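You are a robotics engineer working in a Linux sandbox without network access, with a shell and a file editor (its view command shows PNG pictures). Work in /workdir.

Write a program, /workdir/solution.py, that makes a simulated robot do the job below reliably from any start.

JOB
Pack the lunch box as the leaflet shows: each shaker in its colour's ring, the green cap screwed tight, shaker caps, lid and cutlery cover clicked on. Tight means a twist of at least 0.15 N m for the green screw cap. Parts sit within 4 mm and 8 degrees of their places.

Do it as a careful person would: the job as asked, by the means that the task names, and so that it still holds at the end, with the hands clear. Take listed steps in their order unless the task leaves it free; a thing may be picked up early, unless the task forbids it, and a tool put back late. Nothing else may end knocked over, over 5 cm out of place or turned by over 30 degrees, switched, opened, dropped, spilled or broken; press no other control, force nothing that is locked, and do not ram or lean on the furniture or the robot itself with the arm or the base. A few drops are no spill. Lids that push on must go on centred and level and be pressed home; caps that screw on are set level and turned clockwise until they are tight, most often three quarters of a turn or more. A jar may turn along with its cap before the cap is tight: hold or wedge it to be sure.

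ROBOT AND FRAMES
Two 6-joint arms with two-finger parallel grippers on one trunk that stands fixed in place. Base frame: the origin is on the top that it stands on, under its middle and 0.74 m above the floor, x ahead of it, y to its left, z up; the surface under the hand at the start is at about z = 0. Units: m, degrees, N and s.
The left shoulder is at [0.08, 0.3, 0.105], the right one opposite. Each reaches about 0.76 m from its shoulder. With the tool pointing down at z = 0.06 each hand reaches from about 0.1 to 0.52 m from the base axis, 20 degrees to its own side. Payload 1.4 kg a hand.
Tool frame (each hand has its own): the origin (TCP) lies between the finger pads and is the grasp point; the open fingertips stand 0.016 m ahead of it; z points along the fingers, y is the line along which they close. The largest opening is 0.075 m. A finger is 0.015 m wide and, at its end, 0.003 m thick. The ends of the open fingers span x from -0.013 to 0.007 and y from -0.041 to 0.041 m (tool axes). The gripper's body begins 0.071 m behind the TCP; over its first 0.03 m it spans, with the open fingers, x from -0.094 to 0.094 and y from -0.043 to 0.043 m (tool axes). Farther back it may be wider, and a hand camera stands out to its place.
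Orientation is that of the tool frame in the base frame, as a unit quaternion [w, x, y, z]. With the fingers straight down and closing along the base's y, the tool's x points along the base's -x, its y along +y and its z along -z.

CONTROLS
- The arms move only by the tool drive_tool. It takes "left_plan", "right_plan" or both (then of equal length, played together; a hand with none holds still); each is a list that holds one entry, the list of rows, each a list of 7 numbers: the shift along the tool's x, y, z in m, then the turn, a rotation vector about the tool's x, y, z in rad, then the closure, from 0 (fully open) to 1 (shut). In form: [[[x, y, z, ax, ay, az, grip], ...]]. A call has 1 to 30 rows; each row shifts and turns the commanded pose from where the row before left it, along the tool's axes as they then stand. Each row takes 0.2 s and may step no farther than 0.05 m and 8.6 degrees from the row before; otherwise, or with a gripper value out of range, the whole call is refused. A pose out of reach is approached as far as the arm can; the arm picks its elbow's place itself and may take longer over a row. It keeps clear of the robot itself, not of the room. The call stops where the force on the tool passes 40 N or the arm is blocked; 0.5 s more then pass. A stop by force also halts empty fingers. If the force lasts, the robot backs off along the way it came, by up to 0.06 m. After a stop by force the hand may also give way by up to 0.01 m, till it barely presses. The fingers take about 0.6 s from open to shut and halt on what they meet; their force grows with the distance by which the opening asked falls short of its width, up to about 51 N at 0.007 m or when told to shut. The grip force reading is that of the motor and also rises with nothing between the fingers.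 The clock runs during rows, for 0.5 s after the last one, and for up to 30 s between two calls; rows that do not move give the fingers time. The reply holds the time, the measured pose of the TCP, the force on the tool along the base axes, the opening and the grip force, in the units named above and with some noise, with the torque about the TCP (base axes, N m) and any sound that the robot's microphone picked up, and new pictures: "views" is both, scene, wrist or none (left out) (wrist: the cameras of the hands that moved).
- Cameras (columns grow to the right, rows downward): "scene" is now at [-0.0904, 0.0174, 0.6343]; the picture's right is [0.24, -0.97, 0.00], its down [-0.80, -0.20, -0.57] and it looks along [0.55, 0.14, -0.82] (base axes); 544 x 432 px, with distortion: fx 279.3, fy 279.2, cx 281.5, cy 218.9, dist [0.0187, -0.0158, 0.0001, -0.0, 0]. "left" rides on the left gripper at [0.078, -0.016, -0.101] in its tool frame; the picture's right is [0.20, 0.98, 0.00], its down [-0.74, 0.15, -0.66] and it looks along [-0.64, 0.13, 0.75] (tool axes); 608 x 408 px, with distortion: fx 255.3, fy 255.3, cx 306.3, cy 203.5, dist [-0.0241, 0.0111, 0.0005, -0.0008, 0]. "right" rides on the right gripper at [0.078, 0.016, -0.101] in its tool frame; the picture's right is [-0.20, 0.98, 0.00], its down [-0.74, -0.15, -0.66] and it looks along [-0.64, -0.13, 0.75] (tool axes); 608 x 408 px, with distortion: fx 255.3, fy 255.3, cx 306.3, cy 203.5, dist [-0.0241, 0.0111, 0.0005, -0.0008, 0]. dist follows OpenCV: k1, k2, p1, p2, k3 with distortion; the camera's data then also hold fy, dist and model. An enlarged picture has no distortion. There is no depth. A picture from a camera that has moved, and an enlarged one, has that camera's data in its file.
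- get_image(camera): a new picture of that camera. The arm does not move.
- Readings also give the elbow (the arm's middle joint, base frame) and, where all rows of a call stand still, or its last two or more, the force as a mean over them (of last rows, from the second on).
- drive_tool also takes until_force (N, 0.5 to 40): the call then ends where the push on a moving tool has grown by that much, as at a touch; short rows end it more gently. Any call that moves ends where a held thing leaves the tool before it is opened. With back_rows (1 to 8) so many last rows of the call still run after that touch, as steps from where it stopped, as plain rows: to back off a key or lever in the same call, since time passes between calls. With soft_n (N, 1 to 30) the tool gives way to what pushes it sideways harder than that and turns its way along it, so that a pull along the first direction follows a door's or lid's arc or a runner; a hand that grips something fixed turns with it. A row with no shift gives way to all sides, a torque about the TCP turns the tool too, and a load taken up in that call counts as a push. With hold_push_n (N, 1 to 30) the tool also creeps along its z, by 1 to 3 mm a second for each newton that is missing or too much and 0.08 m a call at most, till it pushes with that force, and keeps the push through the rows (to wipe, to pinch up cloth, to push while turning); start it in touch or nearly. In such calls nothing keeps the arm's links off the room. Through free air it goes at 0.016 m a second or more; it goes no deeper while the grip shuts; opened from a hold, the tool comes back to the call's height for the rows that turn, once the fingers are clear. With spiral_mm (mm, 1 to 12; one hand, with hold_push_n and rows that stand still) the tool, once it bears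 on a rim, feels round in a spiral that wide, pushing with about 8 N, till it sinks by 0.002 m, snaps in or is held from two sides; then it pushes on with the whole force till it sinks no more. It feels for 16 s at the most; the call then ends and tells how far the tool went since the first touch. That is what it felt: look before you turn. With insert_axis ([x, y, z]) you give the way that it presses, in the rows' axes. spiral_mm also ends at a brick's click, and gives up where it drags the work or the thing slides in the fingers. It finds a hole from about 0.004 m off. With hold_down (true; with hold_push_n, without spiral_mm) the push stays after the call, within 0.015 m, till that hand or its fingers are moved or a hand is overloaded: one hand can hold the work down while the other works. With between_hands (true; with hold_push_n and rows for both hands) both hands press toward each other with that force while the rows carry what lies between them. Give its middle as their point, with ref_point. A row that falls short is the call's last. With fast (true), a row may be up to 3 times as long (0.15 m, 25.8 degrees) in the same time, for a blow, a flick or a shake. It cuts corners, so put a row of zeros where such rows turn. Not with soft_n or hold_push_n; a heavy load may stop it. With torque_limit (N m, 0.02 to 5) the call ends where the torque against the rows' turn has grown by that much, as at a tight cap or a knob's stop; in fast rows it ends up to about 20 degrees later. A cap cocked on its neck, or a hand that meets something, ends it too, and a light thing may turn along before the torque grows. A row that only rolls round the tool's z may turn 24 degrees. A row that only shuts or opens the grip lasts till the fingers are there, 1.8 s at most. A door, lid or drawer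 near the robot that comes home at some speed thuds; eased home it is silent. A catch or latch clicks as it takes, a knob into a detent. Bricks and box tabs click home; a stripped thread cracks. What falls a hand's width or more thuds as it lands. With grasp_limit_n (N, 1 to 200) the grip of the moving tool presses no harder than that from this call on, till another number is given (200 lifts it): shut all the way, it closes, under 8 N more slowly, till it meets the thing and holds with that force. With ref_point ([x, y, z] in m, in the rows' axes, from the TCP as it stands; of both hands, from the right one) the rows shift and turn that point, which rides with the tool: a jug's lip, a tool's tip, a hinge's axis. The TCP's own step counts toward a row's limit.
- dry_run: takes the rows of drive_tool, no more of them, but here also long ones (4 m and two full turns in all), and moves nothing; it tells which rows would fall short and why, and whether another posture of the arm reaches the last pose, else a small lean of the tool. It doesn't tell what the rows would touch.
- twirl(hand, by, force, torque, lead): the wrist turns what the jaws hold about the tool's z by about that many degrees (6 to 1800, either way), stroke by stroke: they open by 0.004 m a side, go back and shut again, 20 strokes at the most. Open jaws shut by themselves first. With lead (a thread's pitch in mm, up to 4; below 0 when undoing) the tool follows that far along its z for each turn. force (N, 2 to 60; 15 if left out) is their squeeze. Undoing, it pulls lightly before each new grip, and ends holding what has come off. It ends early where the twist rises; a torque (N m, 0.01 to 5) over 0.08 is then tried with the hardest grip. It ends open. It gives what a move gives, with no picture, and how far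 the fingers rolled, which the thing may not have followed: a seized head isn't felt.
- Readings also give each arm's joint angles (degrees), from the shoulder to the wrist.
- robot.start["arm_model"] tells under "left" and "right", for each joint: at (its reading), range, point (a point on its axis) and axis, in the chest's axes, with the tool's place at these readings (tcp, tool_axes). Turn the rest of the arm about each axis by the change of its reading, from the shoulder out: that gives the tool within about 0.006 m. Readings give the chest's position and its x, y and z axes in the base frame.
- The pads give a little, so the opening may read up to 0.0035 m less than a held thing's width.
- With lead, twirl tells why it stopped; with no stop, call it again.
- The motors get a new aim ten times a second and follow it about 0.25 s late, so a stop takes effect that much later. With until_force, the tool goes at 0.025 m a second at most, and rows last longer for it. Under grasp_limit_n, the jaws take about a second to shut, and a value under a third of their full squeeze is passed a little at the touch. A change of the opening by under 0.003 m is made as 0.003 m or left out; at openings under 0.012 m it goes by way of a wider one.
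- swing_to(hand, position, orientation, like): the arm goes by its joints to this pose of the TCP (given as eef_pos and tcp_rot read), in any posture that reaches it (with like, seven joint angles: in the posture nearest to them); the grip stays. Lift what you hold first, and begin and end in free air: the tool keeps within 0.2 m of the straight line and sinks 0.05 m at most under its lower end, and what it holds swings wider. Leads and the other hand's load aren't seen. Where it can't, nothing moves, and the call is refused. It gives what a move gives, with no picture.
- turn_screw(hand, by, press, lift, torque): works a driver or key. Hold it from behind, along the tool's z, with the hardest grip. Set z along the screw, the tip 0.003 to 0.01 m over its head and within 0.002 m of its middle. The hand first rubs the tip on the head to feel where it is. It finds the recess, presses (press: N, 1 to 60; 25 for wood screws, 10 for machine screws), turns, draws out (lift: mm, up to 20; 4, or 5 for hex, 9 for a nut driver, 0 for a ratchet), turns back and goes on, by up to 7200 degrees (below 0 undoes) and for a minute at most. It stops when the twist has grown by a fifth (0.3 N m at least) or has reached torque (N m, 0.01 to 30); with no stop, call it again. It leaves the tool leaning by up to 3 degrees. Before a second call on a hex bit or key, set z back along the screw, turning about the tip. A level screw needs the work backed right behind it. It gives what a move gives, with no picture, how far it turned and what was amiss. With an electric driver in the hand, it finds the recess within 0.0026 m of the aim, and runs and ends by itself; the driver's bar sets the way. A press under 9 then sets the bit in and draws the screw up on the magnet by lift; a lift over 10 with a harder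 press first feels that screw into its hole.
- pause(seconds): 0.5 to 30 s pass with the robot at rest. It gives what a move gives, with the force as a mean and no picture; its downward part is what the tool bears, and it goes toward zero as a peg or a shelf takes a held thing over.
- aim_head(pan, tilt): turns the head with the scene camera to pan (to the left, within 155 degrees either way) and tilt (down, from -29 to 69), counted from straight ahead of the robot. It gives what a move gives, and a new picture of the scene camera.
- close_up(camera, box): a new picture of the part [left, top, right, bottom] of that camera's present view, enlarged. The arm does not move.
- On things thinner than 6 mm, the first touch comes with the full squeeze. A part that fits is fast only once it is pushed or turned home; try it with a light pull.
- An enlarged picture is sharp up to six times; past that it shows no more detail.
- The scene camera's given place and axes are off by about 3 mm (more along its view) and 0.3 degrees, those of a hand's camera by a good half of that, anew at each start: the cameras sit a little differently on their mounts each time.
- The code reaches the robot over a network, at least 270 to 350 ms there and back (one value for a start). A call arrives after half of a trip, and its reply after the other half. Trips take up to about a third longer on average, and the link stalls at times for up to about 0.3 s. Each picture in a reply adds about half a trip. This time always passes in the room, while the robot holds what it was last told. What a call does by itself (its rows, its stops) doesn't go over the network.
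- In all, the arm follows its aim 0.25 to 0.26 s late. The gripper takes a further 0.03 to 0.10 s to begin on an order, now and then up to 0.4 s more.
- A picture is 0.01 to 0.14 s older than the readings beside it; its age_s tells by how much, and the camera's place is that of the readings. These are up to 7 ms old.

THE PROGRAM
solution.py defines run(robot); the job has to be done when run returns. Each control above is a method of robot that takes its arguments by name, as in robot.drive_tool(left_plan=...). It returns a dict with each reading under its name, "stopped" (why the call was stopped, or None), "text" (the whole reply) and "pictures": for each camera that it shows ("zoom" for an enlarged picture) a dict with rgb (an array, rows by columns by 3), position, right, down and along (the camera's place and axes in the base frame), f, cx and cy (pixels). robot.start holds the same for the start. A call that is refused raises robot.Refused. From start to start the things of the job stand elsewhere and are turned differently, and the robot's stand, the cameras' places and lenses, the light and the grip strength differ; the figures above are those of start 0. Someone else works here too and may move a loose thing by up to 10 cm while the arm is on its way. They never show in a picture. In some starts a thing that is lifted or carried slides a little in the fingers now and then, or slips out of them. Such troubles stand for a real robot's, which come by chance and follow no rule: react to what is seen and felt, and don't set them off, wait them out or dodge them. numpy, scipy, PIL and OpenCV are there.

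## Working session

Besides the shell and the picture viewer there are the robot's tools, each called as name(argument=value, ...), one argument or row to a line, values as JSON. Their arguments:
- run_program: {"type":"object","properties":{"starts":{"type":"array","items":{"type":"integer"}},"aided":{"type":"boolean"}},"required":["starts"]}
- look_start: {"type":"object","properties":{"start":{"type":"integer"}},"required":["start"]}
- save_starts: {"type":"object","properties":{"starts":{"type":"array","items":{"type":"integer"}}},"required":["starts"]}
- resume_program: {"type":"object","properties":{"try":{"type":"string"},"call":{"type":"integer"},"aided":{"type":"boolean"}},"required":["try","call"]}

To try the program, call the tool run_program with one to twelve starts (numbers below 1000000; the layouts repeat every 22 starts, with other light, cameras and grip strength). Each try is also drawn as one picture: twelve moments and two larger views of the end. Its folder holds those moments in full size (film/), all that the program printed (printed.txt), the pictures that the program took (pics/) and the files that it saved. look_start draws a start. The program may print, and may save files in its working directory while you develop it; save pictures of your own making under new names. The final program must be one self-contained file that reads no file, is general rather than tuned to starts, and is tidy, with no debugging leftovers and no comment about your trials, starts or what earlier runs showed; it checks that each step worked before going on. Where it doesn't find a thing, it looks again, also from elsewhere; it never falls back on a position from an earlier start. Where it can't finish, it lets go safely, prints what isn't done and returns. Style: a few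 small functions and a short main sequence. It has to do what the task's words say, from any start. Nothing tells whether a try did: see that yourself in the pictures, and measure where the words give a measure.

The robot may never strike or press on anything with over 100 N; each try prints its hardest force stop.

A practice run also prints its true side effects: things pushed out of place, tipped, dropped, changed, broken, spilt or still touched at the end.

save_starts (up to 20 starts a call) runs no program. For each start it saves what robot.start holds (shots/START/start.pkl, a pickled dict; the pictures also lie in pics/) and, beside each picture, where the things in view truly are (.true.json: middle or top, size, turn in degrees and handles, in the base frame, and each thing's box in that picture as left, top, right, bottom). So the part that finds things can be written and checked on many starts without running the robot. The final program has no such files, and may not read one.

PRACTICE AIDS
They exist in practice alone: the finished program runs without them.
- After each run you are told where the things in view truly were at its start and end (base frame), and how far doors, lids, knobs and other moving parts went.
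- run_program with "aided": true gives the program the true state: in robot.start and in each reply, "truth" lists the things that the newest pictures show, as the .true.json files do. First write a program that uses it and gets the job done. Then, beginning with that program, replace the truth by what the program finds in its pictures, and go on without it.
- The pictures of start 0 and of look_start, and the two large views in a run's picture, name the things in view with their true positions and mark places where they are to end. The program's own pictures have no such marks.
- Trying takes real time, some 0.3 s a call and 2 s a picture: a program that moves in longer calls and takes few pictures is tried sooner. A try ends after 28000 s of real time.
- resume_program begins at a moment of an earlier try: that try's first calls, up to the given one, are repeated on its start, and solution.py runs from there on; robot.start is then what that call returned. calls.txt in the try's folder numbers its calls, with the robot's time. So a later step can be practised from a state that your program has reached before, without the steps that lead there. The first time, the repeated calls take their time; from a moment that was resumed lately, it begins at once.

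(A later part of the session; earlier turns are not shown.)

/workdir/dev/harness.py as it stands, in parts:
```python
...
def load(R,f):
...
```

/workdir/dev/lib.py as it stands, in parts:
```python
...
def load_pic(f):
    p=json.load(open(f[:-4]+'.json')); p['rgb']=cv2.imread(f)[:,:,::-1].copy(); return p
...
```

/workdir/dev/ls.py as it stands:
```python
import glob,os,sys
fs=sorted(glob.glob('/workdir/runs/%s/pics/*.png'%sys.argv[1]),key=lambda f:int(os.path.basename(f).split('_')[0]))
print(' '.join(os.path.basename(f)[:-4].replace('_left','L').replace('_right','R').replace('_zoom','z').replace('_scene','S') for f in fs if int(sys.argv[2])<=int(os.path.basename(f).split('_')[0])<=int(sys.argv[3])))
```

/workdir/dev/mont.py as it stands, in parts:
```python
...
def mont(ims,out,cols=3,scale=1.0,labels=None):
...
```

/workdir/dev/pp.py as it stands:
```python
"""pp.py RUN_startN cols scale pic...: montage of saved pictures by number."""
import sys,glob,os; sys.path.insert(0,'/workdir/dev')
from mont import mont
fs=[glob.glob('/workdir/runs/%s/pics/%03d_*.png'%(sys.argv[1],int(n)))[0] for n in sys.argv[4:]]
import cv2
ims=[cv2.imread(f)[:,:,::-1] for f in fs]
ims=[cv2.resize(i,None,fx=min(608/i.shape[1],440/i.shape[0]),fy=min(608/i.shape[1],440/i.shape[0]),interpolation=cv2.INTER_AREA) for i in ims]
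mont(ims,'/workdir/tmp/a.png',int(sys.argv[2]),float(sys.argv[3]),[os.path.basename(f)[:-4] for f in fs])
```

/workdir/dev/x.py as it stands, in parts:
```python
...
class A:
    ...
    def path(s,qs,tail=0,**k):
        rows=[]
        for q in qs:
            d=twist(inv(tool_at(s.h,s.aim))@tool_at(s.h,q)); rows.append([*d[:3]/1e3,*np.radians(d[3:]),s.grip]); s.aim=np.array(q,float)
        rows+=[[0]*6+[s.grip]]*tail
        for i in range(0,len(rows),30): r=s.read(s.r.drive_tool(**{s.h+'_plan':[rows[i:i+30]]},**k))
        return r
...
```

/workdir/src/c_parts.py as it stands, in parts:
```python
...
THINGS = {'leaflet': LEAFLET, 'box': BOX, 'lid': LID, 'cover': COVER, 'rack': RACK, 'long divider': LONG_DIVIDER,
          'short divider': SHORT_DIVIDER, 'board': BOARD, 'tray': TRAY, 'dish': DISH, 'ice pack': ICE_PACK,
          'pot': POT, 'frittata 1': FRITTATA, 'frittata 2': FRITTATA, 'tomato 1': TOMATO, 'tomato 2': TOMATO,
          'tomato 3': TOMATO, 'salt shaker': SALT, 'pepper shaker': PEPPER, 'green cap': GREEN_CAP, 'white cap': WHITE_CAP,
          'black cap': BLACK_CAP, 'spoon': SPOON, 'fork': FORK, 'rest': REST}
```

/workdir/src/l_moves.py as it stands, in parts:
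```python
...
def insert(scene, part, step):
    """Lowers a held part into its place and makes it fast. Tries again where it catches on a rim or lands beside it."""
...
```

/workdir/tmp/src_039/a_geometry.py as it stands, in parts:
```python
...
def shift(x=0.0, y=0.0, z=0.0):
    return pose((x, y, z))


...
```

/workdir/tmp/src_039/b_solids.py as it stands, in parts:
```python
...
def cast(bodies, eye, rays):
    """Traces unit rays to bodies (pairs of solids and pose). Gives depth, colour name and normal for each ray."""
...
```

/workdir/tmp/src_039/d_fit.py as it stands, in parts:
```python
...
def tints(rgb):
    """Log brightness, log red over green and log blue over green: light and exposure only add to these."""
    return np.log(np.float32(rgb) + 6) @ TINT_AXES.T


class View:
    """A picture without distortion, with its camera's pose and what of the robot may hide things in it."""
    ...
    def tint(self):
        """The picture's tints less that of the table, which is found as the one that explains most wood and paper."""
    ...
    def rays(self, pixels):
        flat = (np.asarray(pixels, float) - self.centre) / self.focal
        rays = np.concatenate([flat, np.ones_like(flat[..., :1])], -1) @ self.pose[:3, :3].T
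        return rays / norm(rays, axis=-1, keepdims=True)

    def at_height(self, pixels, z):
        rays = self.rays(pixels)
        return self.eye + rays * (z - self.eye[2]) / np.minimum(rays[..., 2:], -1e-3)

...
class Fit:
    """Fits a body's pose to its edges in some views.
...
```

View /workdir/tmp/a.png

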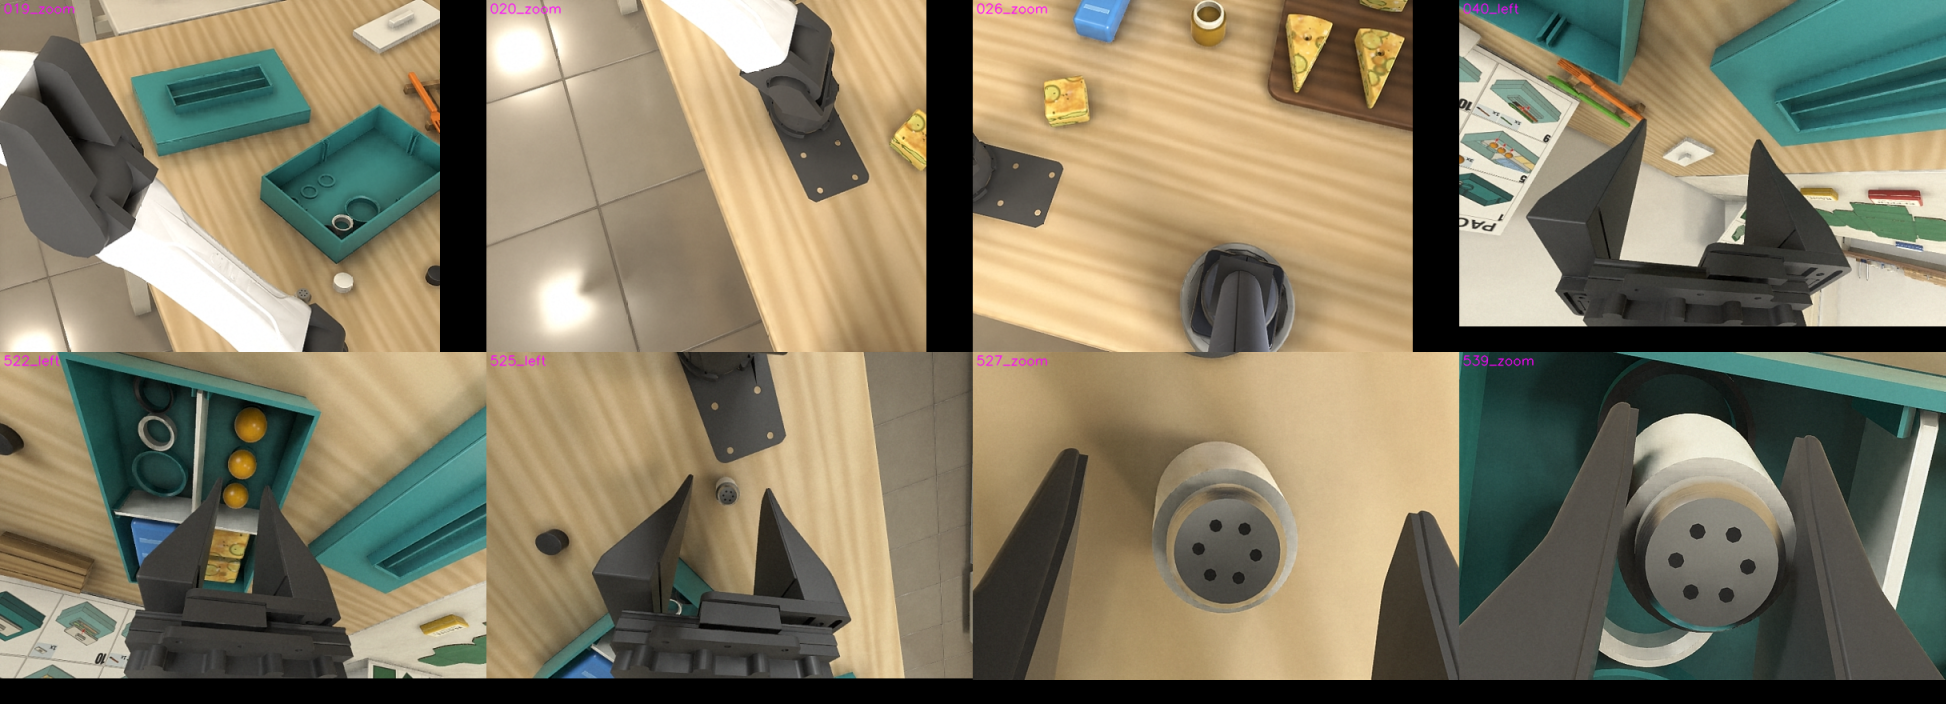

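```bash
cd /workdir && sed -n 28,118p src/b_solids.py && cat > tmp/tone.py <<'EOF'
import sys; sys.path.insert(0,'/workdir/dev')
from lib import *
import re
def tone(view,kind,at):
    pixels=np.mgrid[4:view.size[0]:8,4:view.size[1]:8].reshape(2,-1).T
    _,colour,normal=cast([(kind.solids,at)],view.eye,view.rays(pixels))
    on=pixels[colour==kind.solids[0].colour]
    t=view.tint[on[:,1],on[:,0],0]
    raw=tints(view.smooth)[on[:,1],on[:,0],0]
    return np.percentile(t,[25,50,75]),np.median(raw),len(on)
out=[]
for d in sorted(sum((glob.glob('/workdir/runs/%s_*'%r) for r in sys.argv[2:]),[])):
    if not os.path.exists(d+'/log.pkl'): continue
    L=pickle.load(open(d+'/log.pkl','rb')); P=[c for c in L if c[1] in('get_image','close_up','aim_head')]
    F=sorted(glob.glob(d+'/pics/*.png'),key=lambda f:int(os.path.basename(f).split('_')[0]))[-len(P):]
    seen=set()
    for l in open(d+'/log.txt'):
        m=re.match(r'--- (pepper shaker|salt shaker|black cap|white cap) # (\d+)',l)
        if not m or m[1] in seen: continue
        seen.add(m[1]); k=THINGS[m[1]]
        K=[i for i,c in enumerate(P) if c[0]>int(m[2]) and c[1]=='close_up' and c[2]['camera']!='scene']
        if not K: continue
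        v=View(load_pic(F[K[0]])); at=shift(*v.at_height(v.size/2,k.height/2)[:2],0)
        f=Fit([v],k.solids,at,(5,5,8,2,2,0),8)
        t=tone(v,k,f.pose); out.append((m[1],F[K[0]],f.score,*t))
pickle.dump(out,open(sys.argv[1],'wb'))
EOF
cd tmp/w; (python3 ../tone.py t1.pkl 033 035 038 039 043 & python3 ../tone.py t2.pkl 044 046 047 048 031 028; wait); python3 - <<'EOF'
import pickle,numpy as np
O=pickle.load(open('t1.pkl','rb'))+pickle.load(open('t2.pkl','rb'))
for n in ('pepper shaker','salt shaker','black cap','white cap'):
    o=[x for x in O if x[0]==n and x[2]>0.6]; T=np.array([x[3] for x in o]); R=np.array([x[4] for x in o])
    print(n,len(o),'of',sum(x[0]==n for x in O),'median tone',np.percentile(T[:,1],[0,2,10,50,90,98,100]).round(2),'p75',np.percentile(T[:,2],[0,2,50,98,100]).round(2),'raw',np.percentile(R,[0,2,50,98,100]).round(2))
EOF
```

```text
class Solid:
    """A convex body of one colour, less a convex hollow that opens where it meets the body's faces."""

    def __init__(self, colour, points, hollow=None):
        self.colour = colour
        self.points = np.asarray(points, float)
        self.middle = (self.points.min(0) + self.points.max(0)) / 2
        self.radius = norm(self.points - self.middle, axis=1).max()
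        hulls = [ConvexHull(p) for p in (points, hollow) if p is not None]
        self.planes = [np.unique(hull.equations.round(5), axis=0) for hull in hulls]
        self.edges = np.concatenate([self._edges(hull) for hull in hulls])
        if hollow is not None:
            outer, inner = self.planes
            self.planes[1] = inner[norm(inner[:, None] - outer, axis=2).min(1) > 1e-3]

    @staticmethod
    def _edges(hull):
        """For each edge: its two ends and the normals of its two faces."""
        face, corner = np.nonzero(hull.neighbors > np.arange(len(hull.neighbors))[:, None])
        ends = [hull.points[hull.simplices[face, (corner + k) % 3]] for k in (1, 2)]
        normals = [hull.equations[face, :3], hull.equations[hull.neighbors[face, corner], :3]]
        return np.stack(ends + normals, 1)[(normals[0] * normals[1]).sum(1) < 0.9999]

    @staticmethod
    def _span(planes, eye, rays):
        """Where rays enter and leave a convex hull, and the faces there."""
        slope = rays @ planes[:, :3].T
        reach = -(planes[:, :3] @ eye + planes[:, 3]) / np.where(slope == 0, 1e-12, slope)
        enter, leave = np.where(slope < 0, reach, -np.inf), np.where(slope >= 0, reach, np.inf)
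        return enter.max(1), leave.min(1), planes[enter.argmax(1), :3], -planes[leave.argmin(1), :3]

    def hit(self, eye, rays):
        """How far unit rays go to this solid (infinite where they miss it), and its normal there."""
        depth, normal = np.full(len(rays), np.inf), np.zeros((len(rays), 3))
        way = self.middle - eye
        near = way @ way - (rays @ way) ** 2 < self.radius ** 2
        if near.any():
            enter, leave, facing, _ = self._span(self.planes[0], eye, rays[near])
            if len(self.planes) > 1:
                first, last, _, inner = self._span(self.planes[1], eye, rays[near])
                through = (first <= enter + 0.01) & (last > enter)
                enter, facing = np.where(through, last, enter), np.where(through[:, None], inner, facing)
            depth[near], normal[near] = np.where((enter < leave - 0.01) & (enter > 0), enter, np.inf), facing
        return depth, normal

    def distance(self, points):
        """How far points lie outside this solid, at the least."""
        outside = [(points @ planes[:, :3].T + planes[:, 3]).max(-1) for planes in self.planes]
        return outside[0] if len(outside) == 1 else np.maximum(outside[0], -outside[1])

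    def rim(self, count):
        """Points round the footprint: their places, their outward normals, and the solid's bottom and top there."""
        corners = self.points[ConvexHull(self.points[:, :2]).vertices, :2]
        sides = np.roll(corners, -1, 0) - corners
        lengths = norm(sides, axis=1)
        ends = np.sqrt(lengths).cumsum()
        mark = (np.arange(count) + 0.5) * ends[-1] / count
        side = np.searchsorted(ends, mark)
        places = corners[side] + sides[side] * (1 - (ends[side] - mark) / np.sqrt(lengths[side]))[:, None]
        normals = sides[side, ::-1] * (1, -1) / lengths[side, None]
        spans = [self._span(self.planes[0], np.r_[point, 0], np.array([[0, 0, 1.0]]))[:2] for point in places - 1.2 * normals]
        return places, normals, np.array(spans)[..., 0]


def cast(bodies, eye, rays):
    """Traces unit rays to bodies (pairs of solids and pose). Gives depth, colour name and normal for each ray."""
    depth, colour, normal = np.full(len(rays), np.inf), np.full(len(rays), 'wood', 'U8'), np.zeros((len(rays), 3))
    for solids, at in bodies:
        own_eye, own_rays = carried(inv(at), eye), rays @ at[:3, :3]
        for solid in solids:
            reach, facing = solid.hit(own_eye, own_rays)
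            nearer = reach < depth
            depth[nearer], colour[nearer], normal[nearer] = reach[nearer], solid.colour, facing[nearer] @ at[:3, :3].T
    return depth, colour, normal


def clearance(points, margins, bodies):
    """For each set of points: how far all of them keep from the table and from the bodies, beyond their margins.
    Those with a small margin, such as the fingertips, may go right down to the table."""
    gaps = points[..., 2] - margins + 8 * (margins < 5)
    low, high = (points - margins[:, None]).min((0, 1)) - 20, (points + margins[:, None]).max((0, 1)) + 20
    for solids, at in bodies:
        for solid in solids:
            corners = carried(at, solid.points)
            if (corners.min(0) > high).any() or (corners.max(0) < low).any():
                continue
            near = ((points - carried(at, solid.middle)) ** 2).sum(-1) < (solid.radius + margins + 20) ** 2
            if near.any():
                apart = solid.distance(carried(inv(at), points[near])) - np.broadcast_to(margins, near.shape)[near]
                gaps[near] = np.minimum(gaps[near], apart)
    return np.minimum(gaps.min(-1), 20)Traceback (most recent call last):
  File "/workdir/tmp/w/../tone.py", line 23, in <module>
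    v=View(load_pic(F[K[0]])); at=shift(*v.at_height(v.size/2,k.height/2)[:2],0)
                    ~^^^^^^
IndexError: list index out of range
Traceback (most recent call last):
  File "<stdin>", line 2, in <module>
FileNotFoundError: [Errno 2] No such file or directory: 't2.pkl'
```

```bash
cd /workdir/tmp/w; sed -i 's/    seen=set()/    seen=set()\n    if len(F)<len(P): continue/' ../tone.py; python3 ../tone.py t2.pkl 044 046 047 048 031 028; cat > ../tone2.py <<'EOF'
import pickle,numpy as np,sys
sys.path.insert(0,'/workdir/dev')
from mont import mont
import cv2
O=pickle.load(open('t1.pkl','rb'))+pickle.load(open('t2.pkl','rb'))
ims=[];Ls=[]
for n in ('pepper shaker','salt shaker','black cap','white cap'):
    o=[x for x in O if x[0]==n and x[2]>0.6]; T=np.array([x[3] for x in o]); R=np.array([x[4] for x in o])
    print(n,len(o),'of',sum(x[0]==n for x in O),'median tone',np.percentile(T[:,1],[0,2,10,50,90,98,100]).round(2),'p75',np.percentile(T[:,2],[0,2,50,98,100]).round(2),'raw',np.percentile(R,[0,2,50,98,100]).round(2))
    for x in sorted(o,key=lambda x:x[3][1]*(1 if n[0] in 'sw' else -1))[:5]:
        ims.append(cv2.resize(cv2.imread(x[1])[:,:,::-1],(304,204))); Ls.append('%s %.2f'%(x[1].split('/')[3][-8:],x[3][1]))
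mont(ims,'/workdir/tmp/a.png',5,1,Ls)
EOF
python3 ../tone2.py
```

```text
pepper shaker 99 of 99 median tone [-1.23 -1.16 -1.12 -0.94 -0.81 -0.77 -0.69] p75 [-1.05 -1.04 -0.82 -0.66 -0.5 ] raw [3.16 3.21 3.72 4.22 4.27]
salt shaker 95 of 95 median tone [-0.51 -0.42 -0.23  0.17  0.29  0.33  0.41] p75 [-0.41 -0.27  0.25  0.41  0.52] raw [4.35 4.44 4.87 5.23 5.37]
black cap 93 of 94 median tone [-1.18 -1.12 -1.08 -0.99 -0.91 -0.88 -0.8 ] p75 [-1.05 -0.98 -0.85 -0.65 -0.52] raw [3.31 3.39 3.67 4.02 4.09]
white cap 94 of 94 median tone [-0.18  0.01  0.28  0.37  0.42  0.45  0.54] p75 [0.02 0.24 0.45 0.51 0.58] raw [4.48 4.49 5.02 5.4  5.51]
```

View /workdir/tmp/a.png

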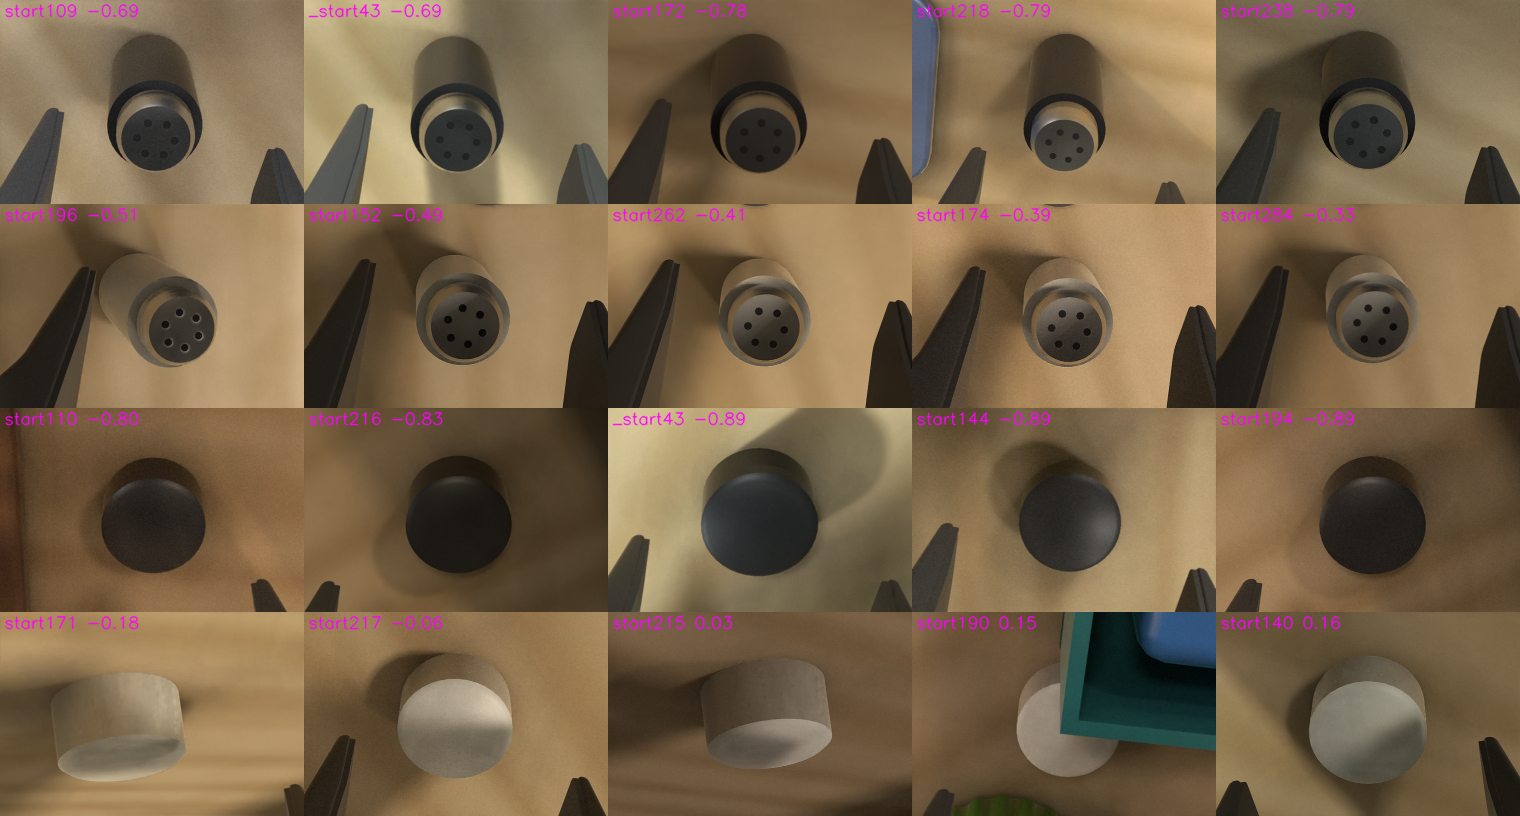

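```bash
cd /workdir && python3 dev/ls.py 051_start324 760 1100
```

```text
771L 773z 785z 796L 798z 810L 811z 823L 828L 831L 833z 846L 847z 859L 864L 869S 870z 877L 886L 888L 890L 893L 905L 906L 928L 929L 933L 949S 950z 957L 959L 965S 966z 973L 982L 984L 986L 988L 999L 1000L
```

```bash
cd /workdir && python3 dev/pp.py 051_start324 4 0.8 870 877 886 888 890 893 905 906 928 929 957 959
```

```text
(no output)
```

View /workdir/tmp/a.png

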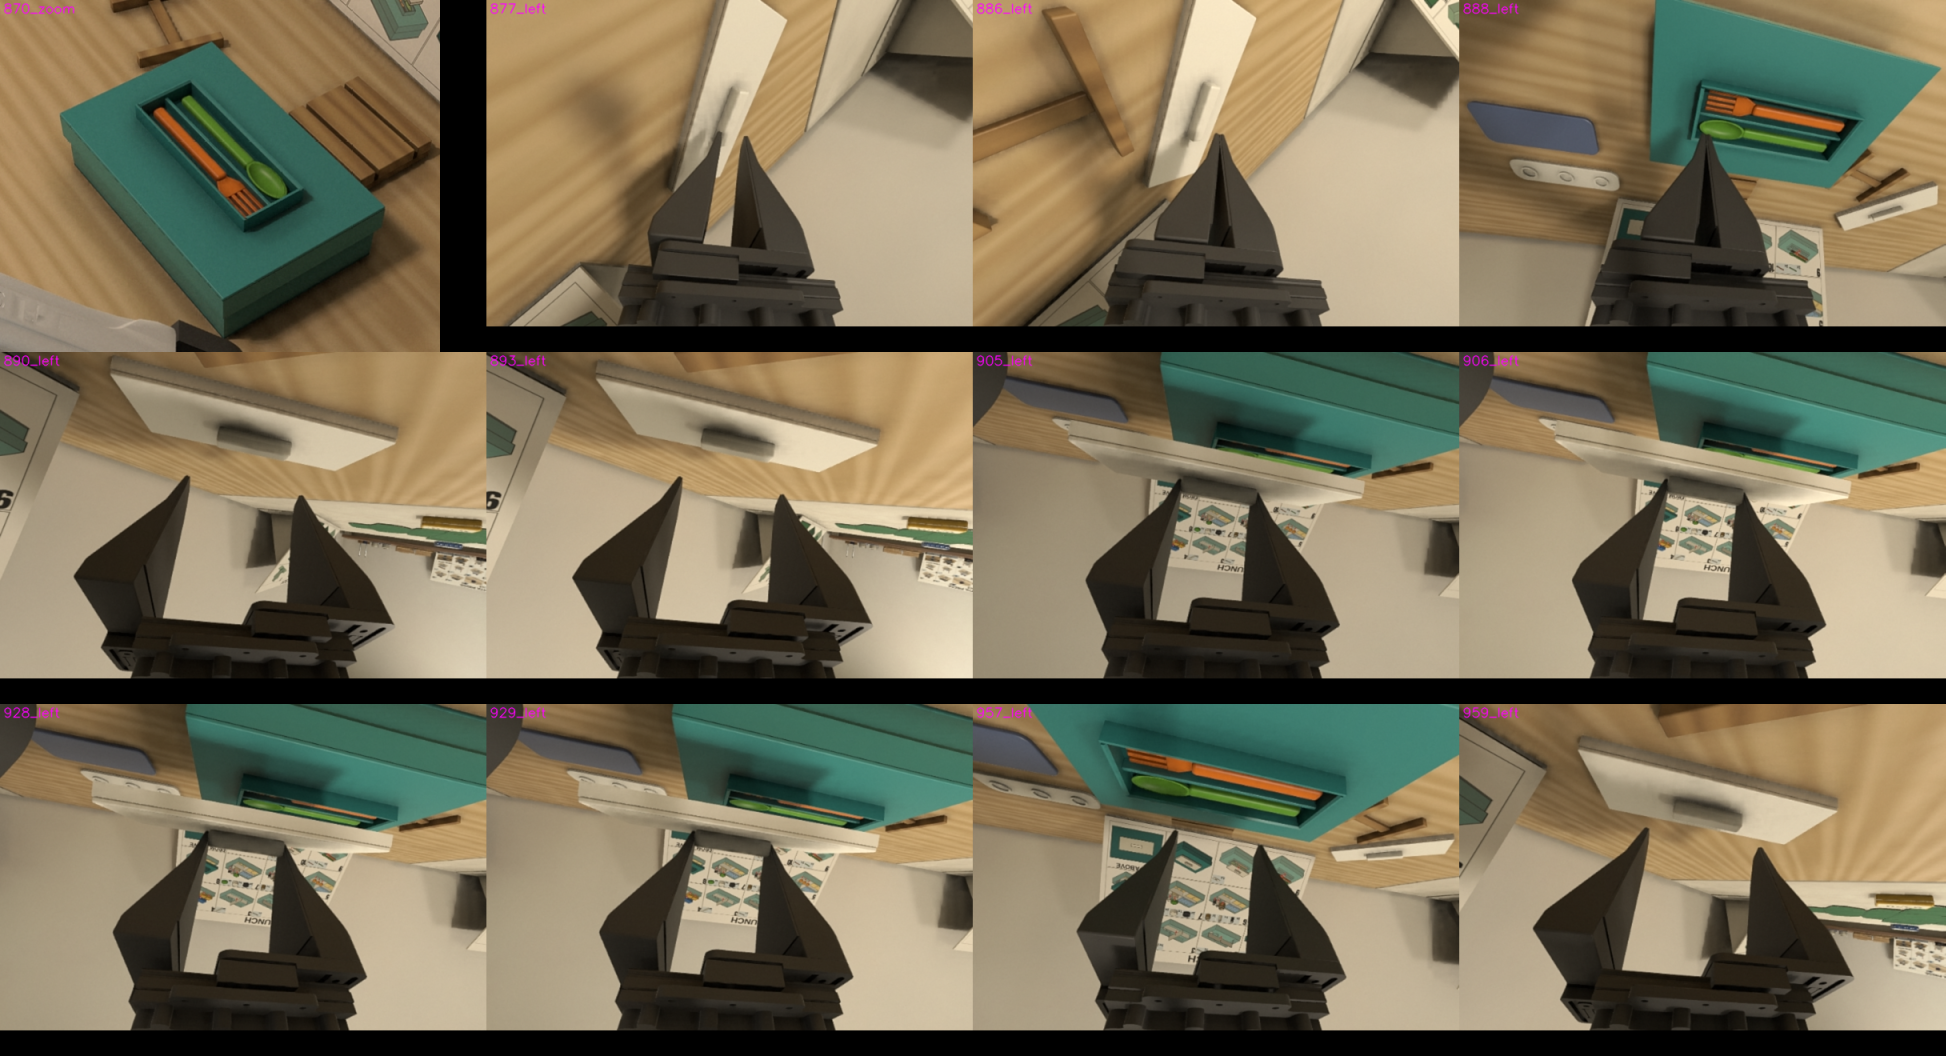

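```bash
cd /workdir && python3 dev/ls.py 051_start324 700 770; python3 dev/pp.py 051_start324 4 0.8 771 773 785 796 798 810 828 831 833 846 859 870
```

```text
722S 723z 730L 732L 734L 747L 748L
```

View /workdir/tmp/a.png

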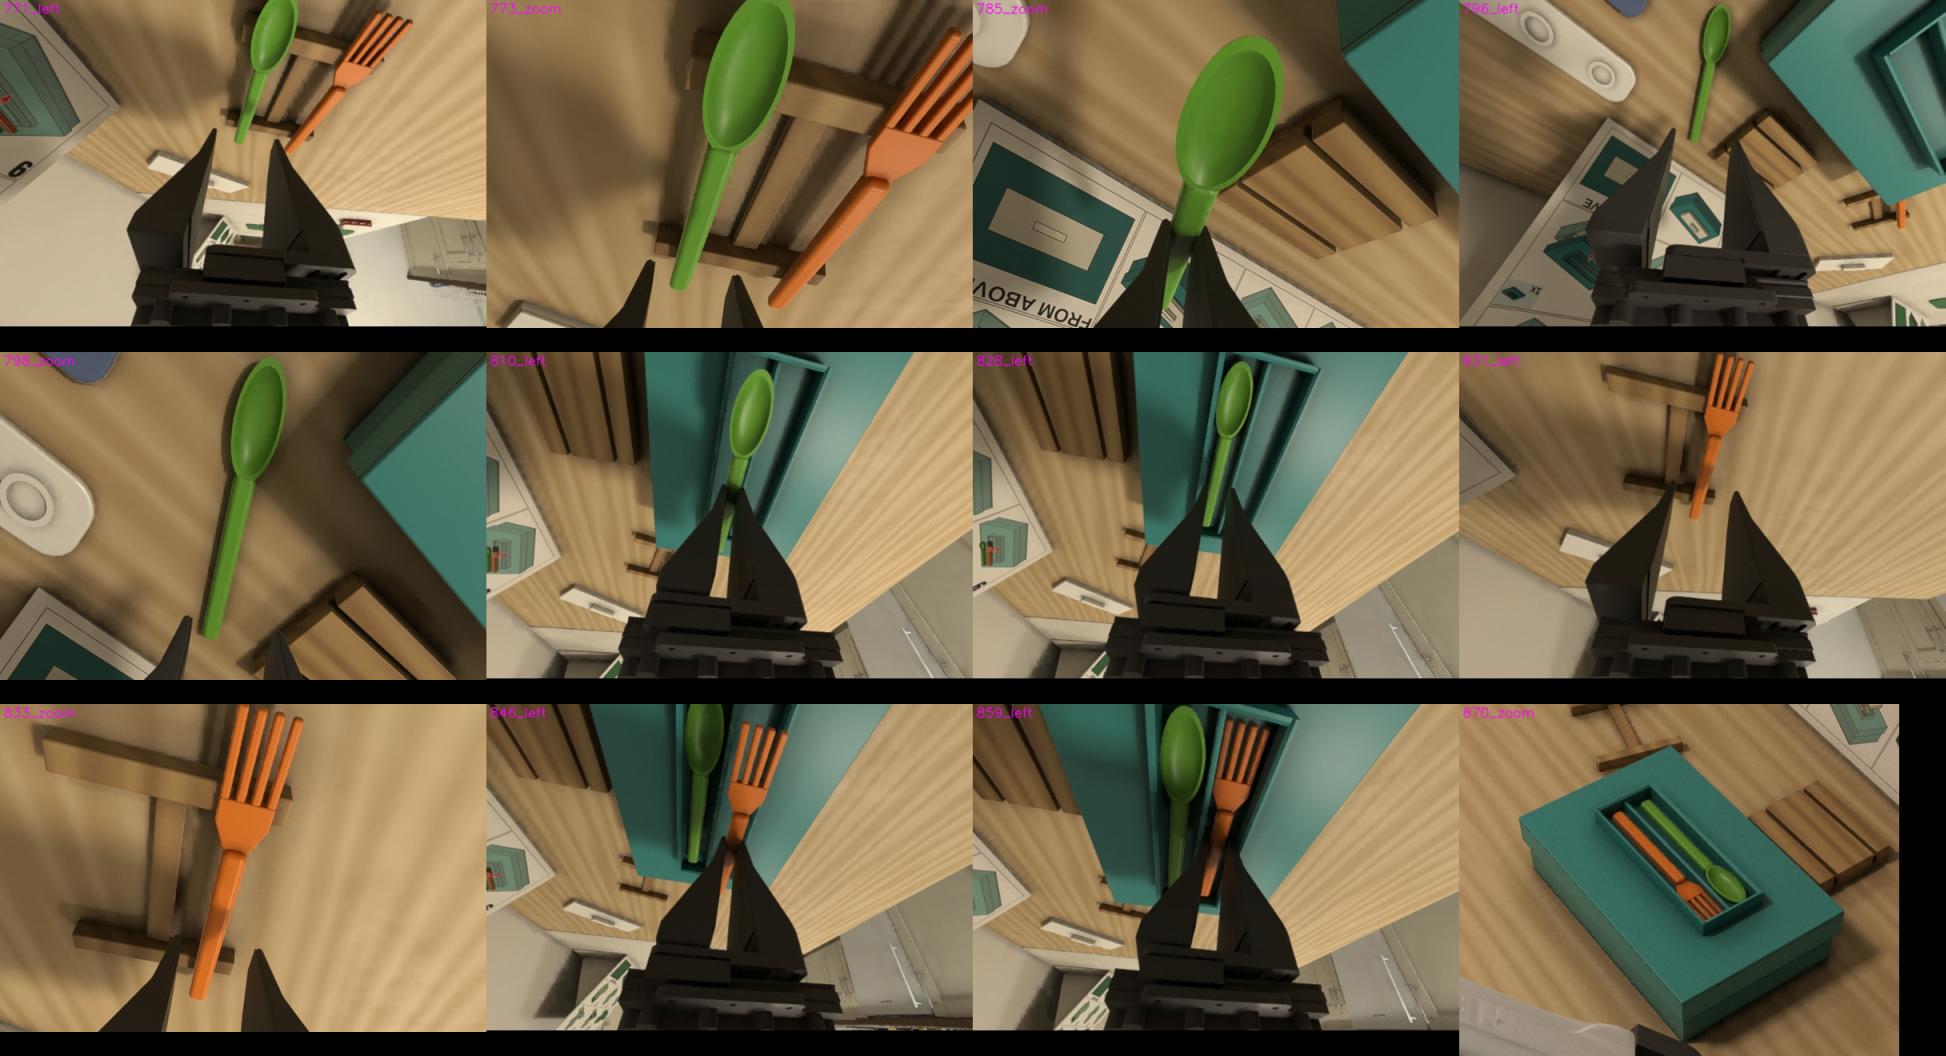

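```bash
cd /workdir && sed -n 40,70p tmp/dry.py; grep -n "def draw_near" -A42 src/l_moves.py | head -30; cat src/i_route.py; grep -h "^draw" runs/04[3-8]*/log.txt | wc -l; grep -H "^draw" runs/04[3-8]*/log.txt | cut -c6-130 | head -40
```

```text
    for n,o in layout(st).items():
        if o is not None: scene[n].put(o)
    for a in scene.arms: a.goal=a.joints=a.aim=TUCKED.copy()
    scene.stake_out()
    return scene
if __name__=='__main__':
  for st in [int(a) for a in sys.argv[1:] if a[0]!='-']:
    out=[]; scene=make(st); t=time.time()
    for s in STEPS:
        if not scene[s.part].known: out.append('?'+s.part); scene.done.add(s.part)
    b=scene['box'].pose
    while True:
        work(scene); left=[s for s in STEPS if s.part not in scene.done]
        if not left: break
        s=left[0]; scene[s.part].put(scene[s.base].pose@s.offset,scene[s.base]); scene.done.add(s.part); out.append('FAILED')
    finish(scene)
    o=[x for k,x in enumerate(out) if x not in out[max(0,k-3):k] or x[0] in 'b>']
    print(st,twist(b)[[0,1,5]].round(),'%.0fs'%(time.time()-t),scene.robot.n,'calls',' '.join(o))
362:def draw_near(scene, part):
363-    """Draws a part that no hand can take toward the nearer arm, with the shut fingertips pressing on the edge of its top."""
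364-    arm = min(scene.arms, key=lambda each: norm(part.pose[:3, 3] - foot(each.hand)))
365-    top, sole, options = np.maximum(part.kind.solids[0].points.max(0) - (14, 12, 0), 0), part.kind.hem * (1, 1, 0), []
366-    spots = carried(part.pose, [top * (i, j, 1) for i, j in product((-1, 0, 1), repeat=2) if i or j])
367-    for spot in sorted(spots, key=lambda each: norm(each - foot(arm.hand)))[:4]:
368-        outward = heading(spot - foot(arm.hand))
369-        for tilt, roll, veer, far in product((25, 35, 45, 52, 58), (0, 90, -90), (0, 20, -20, 40, -40), (110, 75, 45)):
370-            tool = pose(spot, (0, 0, outward)) @ turn(y=-tilt) @ DOWN @ pose((0, 0, -16), (0, 0, roll))
371-            pull = turn(z=outward + veer) @ shift(x=-far) @ turn(z=-outward - veer)
372-            tools = [shift(z=35) @ tool, shift(z=-4) @ tool, pull @ tool]
373-            if min(ease(scene, arm, each, 0) for each in tools) > 2:
374-                gap = min(room(scene, tools, *hand_points(arm.hand, 0), part).min(),
375-                          room(scene, [pull @ part.pose @ shift(z=3)], sole, np.full(len(sole), 2), part)[0])
376-                tried = sum(norm(twist(inv(old) @ tools[0])) < 20 for old in part.pulls)
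377-                lever = abs(np.cross(pull[:3, 3], spot - part.pose[:3, 3])[2]) / far
378-                cost = tilt / 10 + abs(veer) / 20 - far / 15 + lever / 20 + 2 * max(8 - gap, 0) + 3 * tried
379-                options += [(cost, tools[0], pull)] * bool(gap > 1)
380-    if not options or part.kind.thin or part.kind.height > part.kind.radius:
381-        part.ghosts += [part.pose] if part.doubt > 5 else []
382-        part.lose()
383-        raise Trouble(f'no hand can get at the {part.name}')
384-    _, above, pull = min(options, key=lambda option: option[0])
385-    before = level(part.pose)
386-    note('draw', _, arm.solve(above).round(), above[:3, 3].round(), pull[:2, 3].round())
387-    if locate(scene, part, look_at(scene, arm, part, above)) < 15:
388-        above = level(part.pose) @ inv(before) @ above
389-        arm.grip(0, 50)
390-        travel(scene, arm, above, 3)
391-        arm.slide(shift(z=-35) @ above, 4)
# ---------------------------------------------------------------- ways for the arms

TUCKED = np.array([-75, -15, 75, 75, 90, 0.0])
PARKED = np.array([-145, 50, 30, 80, 90, 0.0])


def held_by(scene, arm):
    return next((part for part in scene.parts.values() if part.carrier is arm), None)


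def other_arm(scene, arm):
    return scene.arms[1 - scene.arms.index(arm)]


def slack(joints):
    """How far joint angles are from the ends of their ranges. A nearly straight elbow adds little reach."""
    return min(*joints - LOWEST, *HIGHEST - joints, max(joints[2] - LOWEST[2], 0) ** 2 / 45)


def leeway(scene, arm, joints, opening):
    """How much room a posture has: before the robot's guard, as reckoned and as met with, between the wrist's motor
    and the leaflet, and between the load and the upper arm."""
    gaps = [crowding(joints, opening)] + [2 * abs(joints - refused).max() - 16 for refused in arm.refused]
    (shoulder, _, wrist, _, tool), leaflet, held = links(arm.hand, joints), scene['leaflet'], held_by(scene, arm)
    if leaflet.known:
        gaps.append(LEAFLET.solids[1].distance(carried(inv(leaflet.pose) @ pose(arm.errors[:3]) @ wrist, (55, 0, -70))) - 58)
    if held and held.kind is not BOX:
        gaps.append(LIMBS[0][0].distance(carried(inv(shoulder) @ tool @ held.offset, held.kind.hem)).min() - 8)
    return min(gaps)


def ease(scene, arm, tool, opening):
    """How far a pose of the tool is from all limits of the arm, in about degrees."""
    joints = arm.solve(tool)
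    spare = slack(joints)
    return spare if spare < 0 else min(spare, leeway(scene, arm, joints, opening) / 2 + 1.5)


def room(scene, tools, points, margins, *but):
    """For each of some poses: how far points that ride with it keep from everything but the parts named."""
    tools = np.array(tools)
    placed = points @ tools[:, :3, :3].transpose(0, 2, 1) + tools[:, None, :3, 3]
    return clearance(placed, margins, scene.bodies(*but) + [(STAND, np.eye(4))])


def outfit(scene, arm):
    """Points all over a hand and its load, and how far to keep things from each."""
    points, margins = hand_points(arm.hand, arm.gape)
    held = held_by(scene, arm)
    load = carried(held.offset, held.kind.hem) if held else np.zeros((0, 3))
    return np.r_[points, load], np.r_[margins, np.zeros(len(load))]


def pinch(scene, arm, path):
    """By how much the hand and its load lack room along a path of joint angles: in all, and at the worst."""
    postures = np.concatenate([np.linspace(start, end, int(abs(end - start).max() / 3) + 2) for start, end in zip(path, path[1:])])
    tools = np.array([arm.tool(joints) for joints in postures])
    gaps = room(scene, tools, *outfit(scene, arm), held_by(scene, arm))
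    gaps = np.minimum(gaps, [leeway(scene, arm, joints, arm.gape) + 15 for joints in postures])
    gone = np.r_[0, norm(np.diff(tools[:, :3, 3], axis=0), axis=1).cumsum()]
    needed = np.minimum(np.minimum(gaps[0] + 0.1 * gone, gaps[-1] + 0.1 * (gone[-1] - gone)), 18) - 2
    lack = np.maximum(needed - gaps, 0)
    return lack @ lack, lack.max()


def posture_for(arm, tool):
    """A posture for a pose on the way. A nearly straight elbow might flip through."""
    return np.clip(arm.solve(tool), LOWEST + (2, 2, 8, 2, 2, 2), HIGHEST - 2)


def raised(arm, joints, height, radius):
    """A posture like this one, with the tool at least so high and at most so far out."""
    tool = arm.tool(joints)
    out = tool[:2, 3] - foot(arm.hand)[:2]
    return posture_for(arm, shift(*out * min(radius / norm(out) - 1, 0), max(height - tool[2, 3], 0)) @ tool)


def route(scene, arm, joints):
    """A clear path to a posture, without its end: up, over and down, and bent at random for as long as that helps."""
    ends, tried, chance = (arm.goal, joints), [], np.random.default_rng(0)
    hang, far = outfit(scene, arm)[0][:, 2].max(), apart(*map(arm.tool, ends)) > 100
    for height, radius in product((0, 60, 85, 115, 160, 210)[int(far):], (np.inf, 330)):
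        first, last = ([raised(arm, end, height + hang, out) for out in (np.inf, radius)] for end in ends)
        vias = [*first, (first[1] + last[1]) / 2, *last[::-1]]
        tried.append((pinch(scene, arm, [ends[0], *vias, ends[1]]), vias))
        if tried[-1][0][0] == 0:
            return vias
    lack, vias = min(tried, key=lambda item: item[0])
    for which in chance.integers(len(vias), size=300):
        if lack[1] > 2:
            tool = arm.tool(vias[which])
            tool = pose(tool[:3, 3] + chance.normal(0, 18, 3), (0, 0, chance.normal(0, 15))) @ shift(*-tool[:3, 3]) @ tool
            bent = [*vias[:which], posture_for(arm, tool), *vias[which + 1:]]
            lack, vias = min((lack, vias), (pinch(scene, arm, [ends[0], *bent, ends[1]]), bent), key=lambda item: item[0])
    if lack[1] > 12:
        raise Trouble(f'there is no clear way for the {arm.hand} arm')
    return vias


def stow(scene, arm, posture=TUCKED):
    """Takes an arm out of the way."""
    if abs(arm.goal - posture).max() > 5:
        near, far = (np.r_[max(joints[0], -130), TUCKED[1:]] for joints in (arm.goal, posture))
        arm.follow([*route(scene, arm, near), near, far, posture])
        arm.aim = None


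def travel(scene, arm, tool, within=np.inf, onward=SINK):
    """Takes an arm's tool to a pose in free air, from which it is to go on in some direction."""
    stow(scene, other_arm(scene, arm))
    if arm.goal[0] < PARKED[0] + 5:
        stow(scene, arm)
    joints = arm.solve(tool)
    if slack(joints) < -1:
        raise Trouble(f'the {arm.hand} arm cannot reach that far')
    arm.land(tool, within, route(scene, arm, joints) if abs(joints - arm.goal).max() > 3 else (), onward)
40
043_start198/log.txt:draw -3.833333333333333 [-27.  60.  34.  55.  91.   2.] [574. 577.  57.] [-97. -52.]
043_start198/log.txt:draw -3.833333333333333 [-42.  64.  31.  52.  89.  88.] [550. 703.  57.] [-85. -70.]
043_start198/log.txt:draw -2.833333333333333 [-24.  42.  64.  53.  91.   2.] [503. 519.  58.] [-107.   26.]
044_start211/log.txt:draw -2.833333333333333 [-56.  53.  57.  23.  85.  85.] [467. 811.  55.] [-68. -86.]
044_start214/log.txt:draw -2.833333333333333 [-60.  59.  46.  29.  85.  85.] [446. 850.  55.] [-63. -90.]
044_start216/log.txt:draw -4.833333333333333 [-29.  57.  35.  61.  90.  -2.] [548. 578.  58.] [-96. -54.]
044_start220/log.txt:draw -3.833333333333333 [-26.  61.  33.  55.  92.   2.] [574. 573.  57.] [-97. -52.]
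046_start42/log.txt:draw -2.3245963346819662 [-81.  25.  86.  42.  91.  -1.] [140. 749.  75.] [-55. -95.]
046_start42/log.txt:draw -1.6280964834356146 [-52.  55.  54.  22.  94. -87.] [438. 861.  55.] [-89. -65.]
046_start42/log.txt:draw -3.385082170624136 [-65.  45.  61.  47.  88.  84.] [354. 793.  60.] [-85. -69.]
046_start43/log.txt:draw -3.8278129432931474 [-40.  50.  52.  49.  92. -93.] [481. 707.  59.] [-100.  -45.]
046_start87/log.txt:draw -3.7938538052040087 [-40.  50.  52.  48.  91. -93.] [486. 714.  59.] [-100.  -45.]
047_start109/log.txt:draw -3.8012970079705646 [-40.  50.  52.  48.  91. -94.] [486. 711.  59.] [-100.  -45.]
047_start130/log.txt:draw -2.3211433825786862 [-82.  25.  86.  42.  90.  -2.] [140. 739.  75.] [-55. -95.]
047_start130/log.txt:draw -1.7040927998261708 [-52.  55.  55.  22.  94. -88.] [437. 848.  55.] [-90. -64.]
047_start130/log.txt:draw -3.4007746987708667 [-65.  44.  63.  46.  88.  84.] [352. 782.  58.] [-86. -69.]
047_start131/log.txt:draw -3.7945885372059545 [-40.  51.  51.  49.  91. -93.] [481. 707.  59.] [-100.  -45.]
047_start152/log.txt:draw -2.403186442281537 [-81.  25.  86.  42.  91.  -0.] [125. 746.  75.] [-52. -97.]
047_start152/log.txt:draw -1.6030790141342897 [-52.  55.  55.  22.  94. -87.] [422. 857.  55.] [-88. -66.]
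047_start152/log.txt:draw -3.310044191415556 [-65.  45.  60.  47.  89.  85.] [339. 791.  59.] [-84. -71.]
047_start153/log.txt:draw -3.788465328957182 [-40.  51.  51.  48.  91. -93.] [483. 721.  59.] [-100.  -46.]
047_start174/log.txt:draw -2.104471287084241 [-81.  25.  86.  42.  91.  -1.] [132. 745.  75.] [-12. -74.]
047_start196/log.txt:draw -2.3786565739995513 [-81.  25.  86.  42.  91.  -0.] [128. 745.  75.] [-53. -96.]
047_start196/log.txt:draw -1.606729975195495 [-52.  55.  55.  22.  94. -87.] [425. 857.  55.] [-88. -66.]
047_start196/log.txt:draw -3.3833957975767164 [-65.  45.  61.  47.  89.  85.] [342. 789.  60.] [-84. -71.]
047_start65/log.txt:draw -3.7790544315860877 [-40.  51.  51.  49.  91. -94.] [487. 718.  59.] [-100.  -45.]
048_start218/log.txt:draw -0.46654489954736 [-81.  25.  86.  42.  91.  -1.] [133. 737.  75.] [-84. -71.]
048_start218/log.txt:draw -1.6893966835034322 [-61.  55.  55.  23.  87.  86.] [431. 843.  55.] [-89. -64.]
048_start218/log.txt:draw -0.6392360745330894 [-66.  50.  52.  50.  89.  85.] [347. 800.  57.] [-103.  -38.]
048_start238/log.txt:draw -4.139568139590347 [-19.  57.  40.  56.  93. -88.] [604. 552.  58.] [-100.  -46.]
048_start240/log.txt:draw -0.4755145485018928 [-82.  25.  86.  42.  91.  -1.] [126. 740.  75.] [-82. -73.]
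048_start240/log.txt:draw -1.6715542778982788 [-61.  54.  56.  22.  87.  86.] [421. 850.  55.] [-88. -66.]
048_start240/log.txt:draw -1.3183318259709886 [-66.  50.  52.  50.  89.  85.] [341. 807.  57.] [-103.  -39.]
048_start241/log.txt:draw -3.7933170971440164 [-40.  50.  52.  48.  91. -94.] [485. 715.  59.] [-100.  -45.]
048_start262/log.txt:draw -0.4692878726744949 [-81.  25.  86.  42.  91.  -1.] [129. 742.  75.] [-83. -72.]
048_start262/log.txt:draw -1.6345928240795253 [-61.  54.  56.  22.  87.  86.] [425. 851.  55.] [-88. -65.]
048_start262/log.txt:draw 0.9934324831031441 [-62.  46.  77.   2.  87.  86.] [410. 838.  52.] [-88. -66.]
048_start284/log.txt:draw -0.4873905527654312 [-81.  25.  85.  42.  91.  -0.] [127. 737.  75.] [-83. -73.]
048_start284/log.txt:draw -1.6668361205031328 [-61.  54.  57.  22.  87.  86.] [424. 841.  55.] [-89. -65.]
048_start284/log.txt:draw -1.0968712695973553 [-66.  50.  52.  50.  89.  85.] [341. 802.  57.] [-103.  -39.]
```

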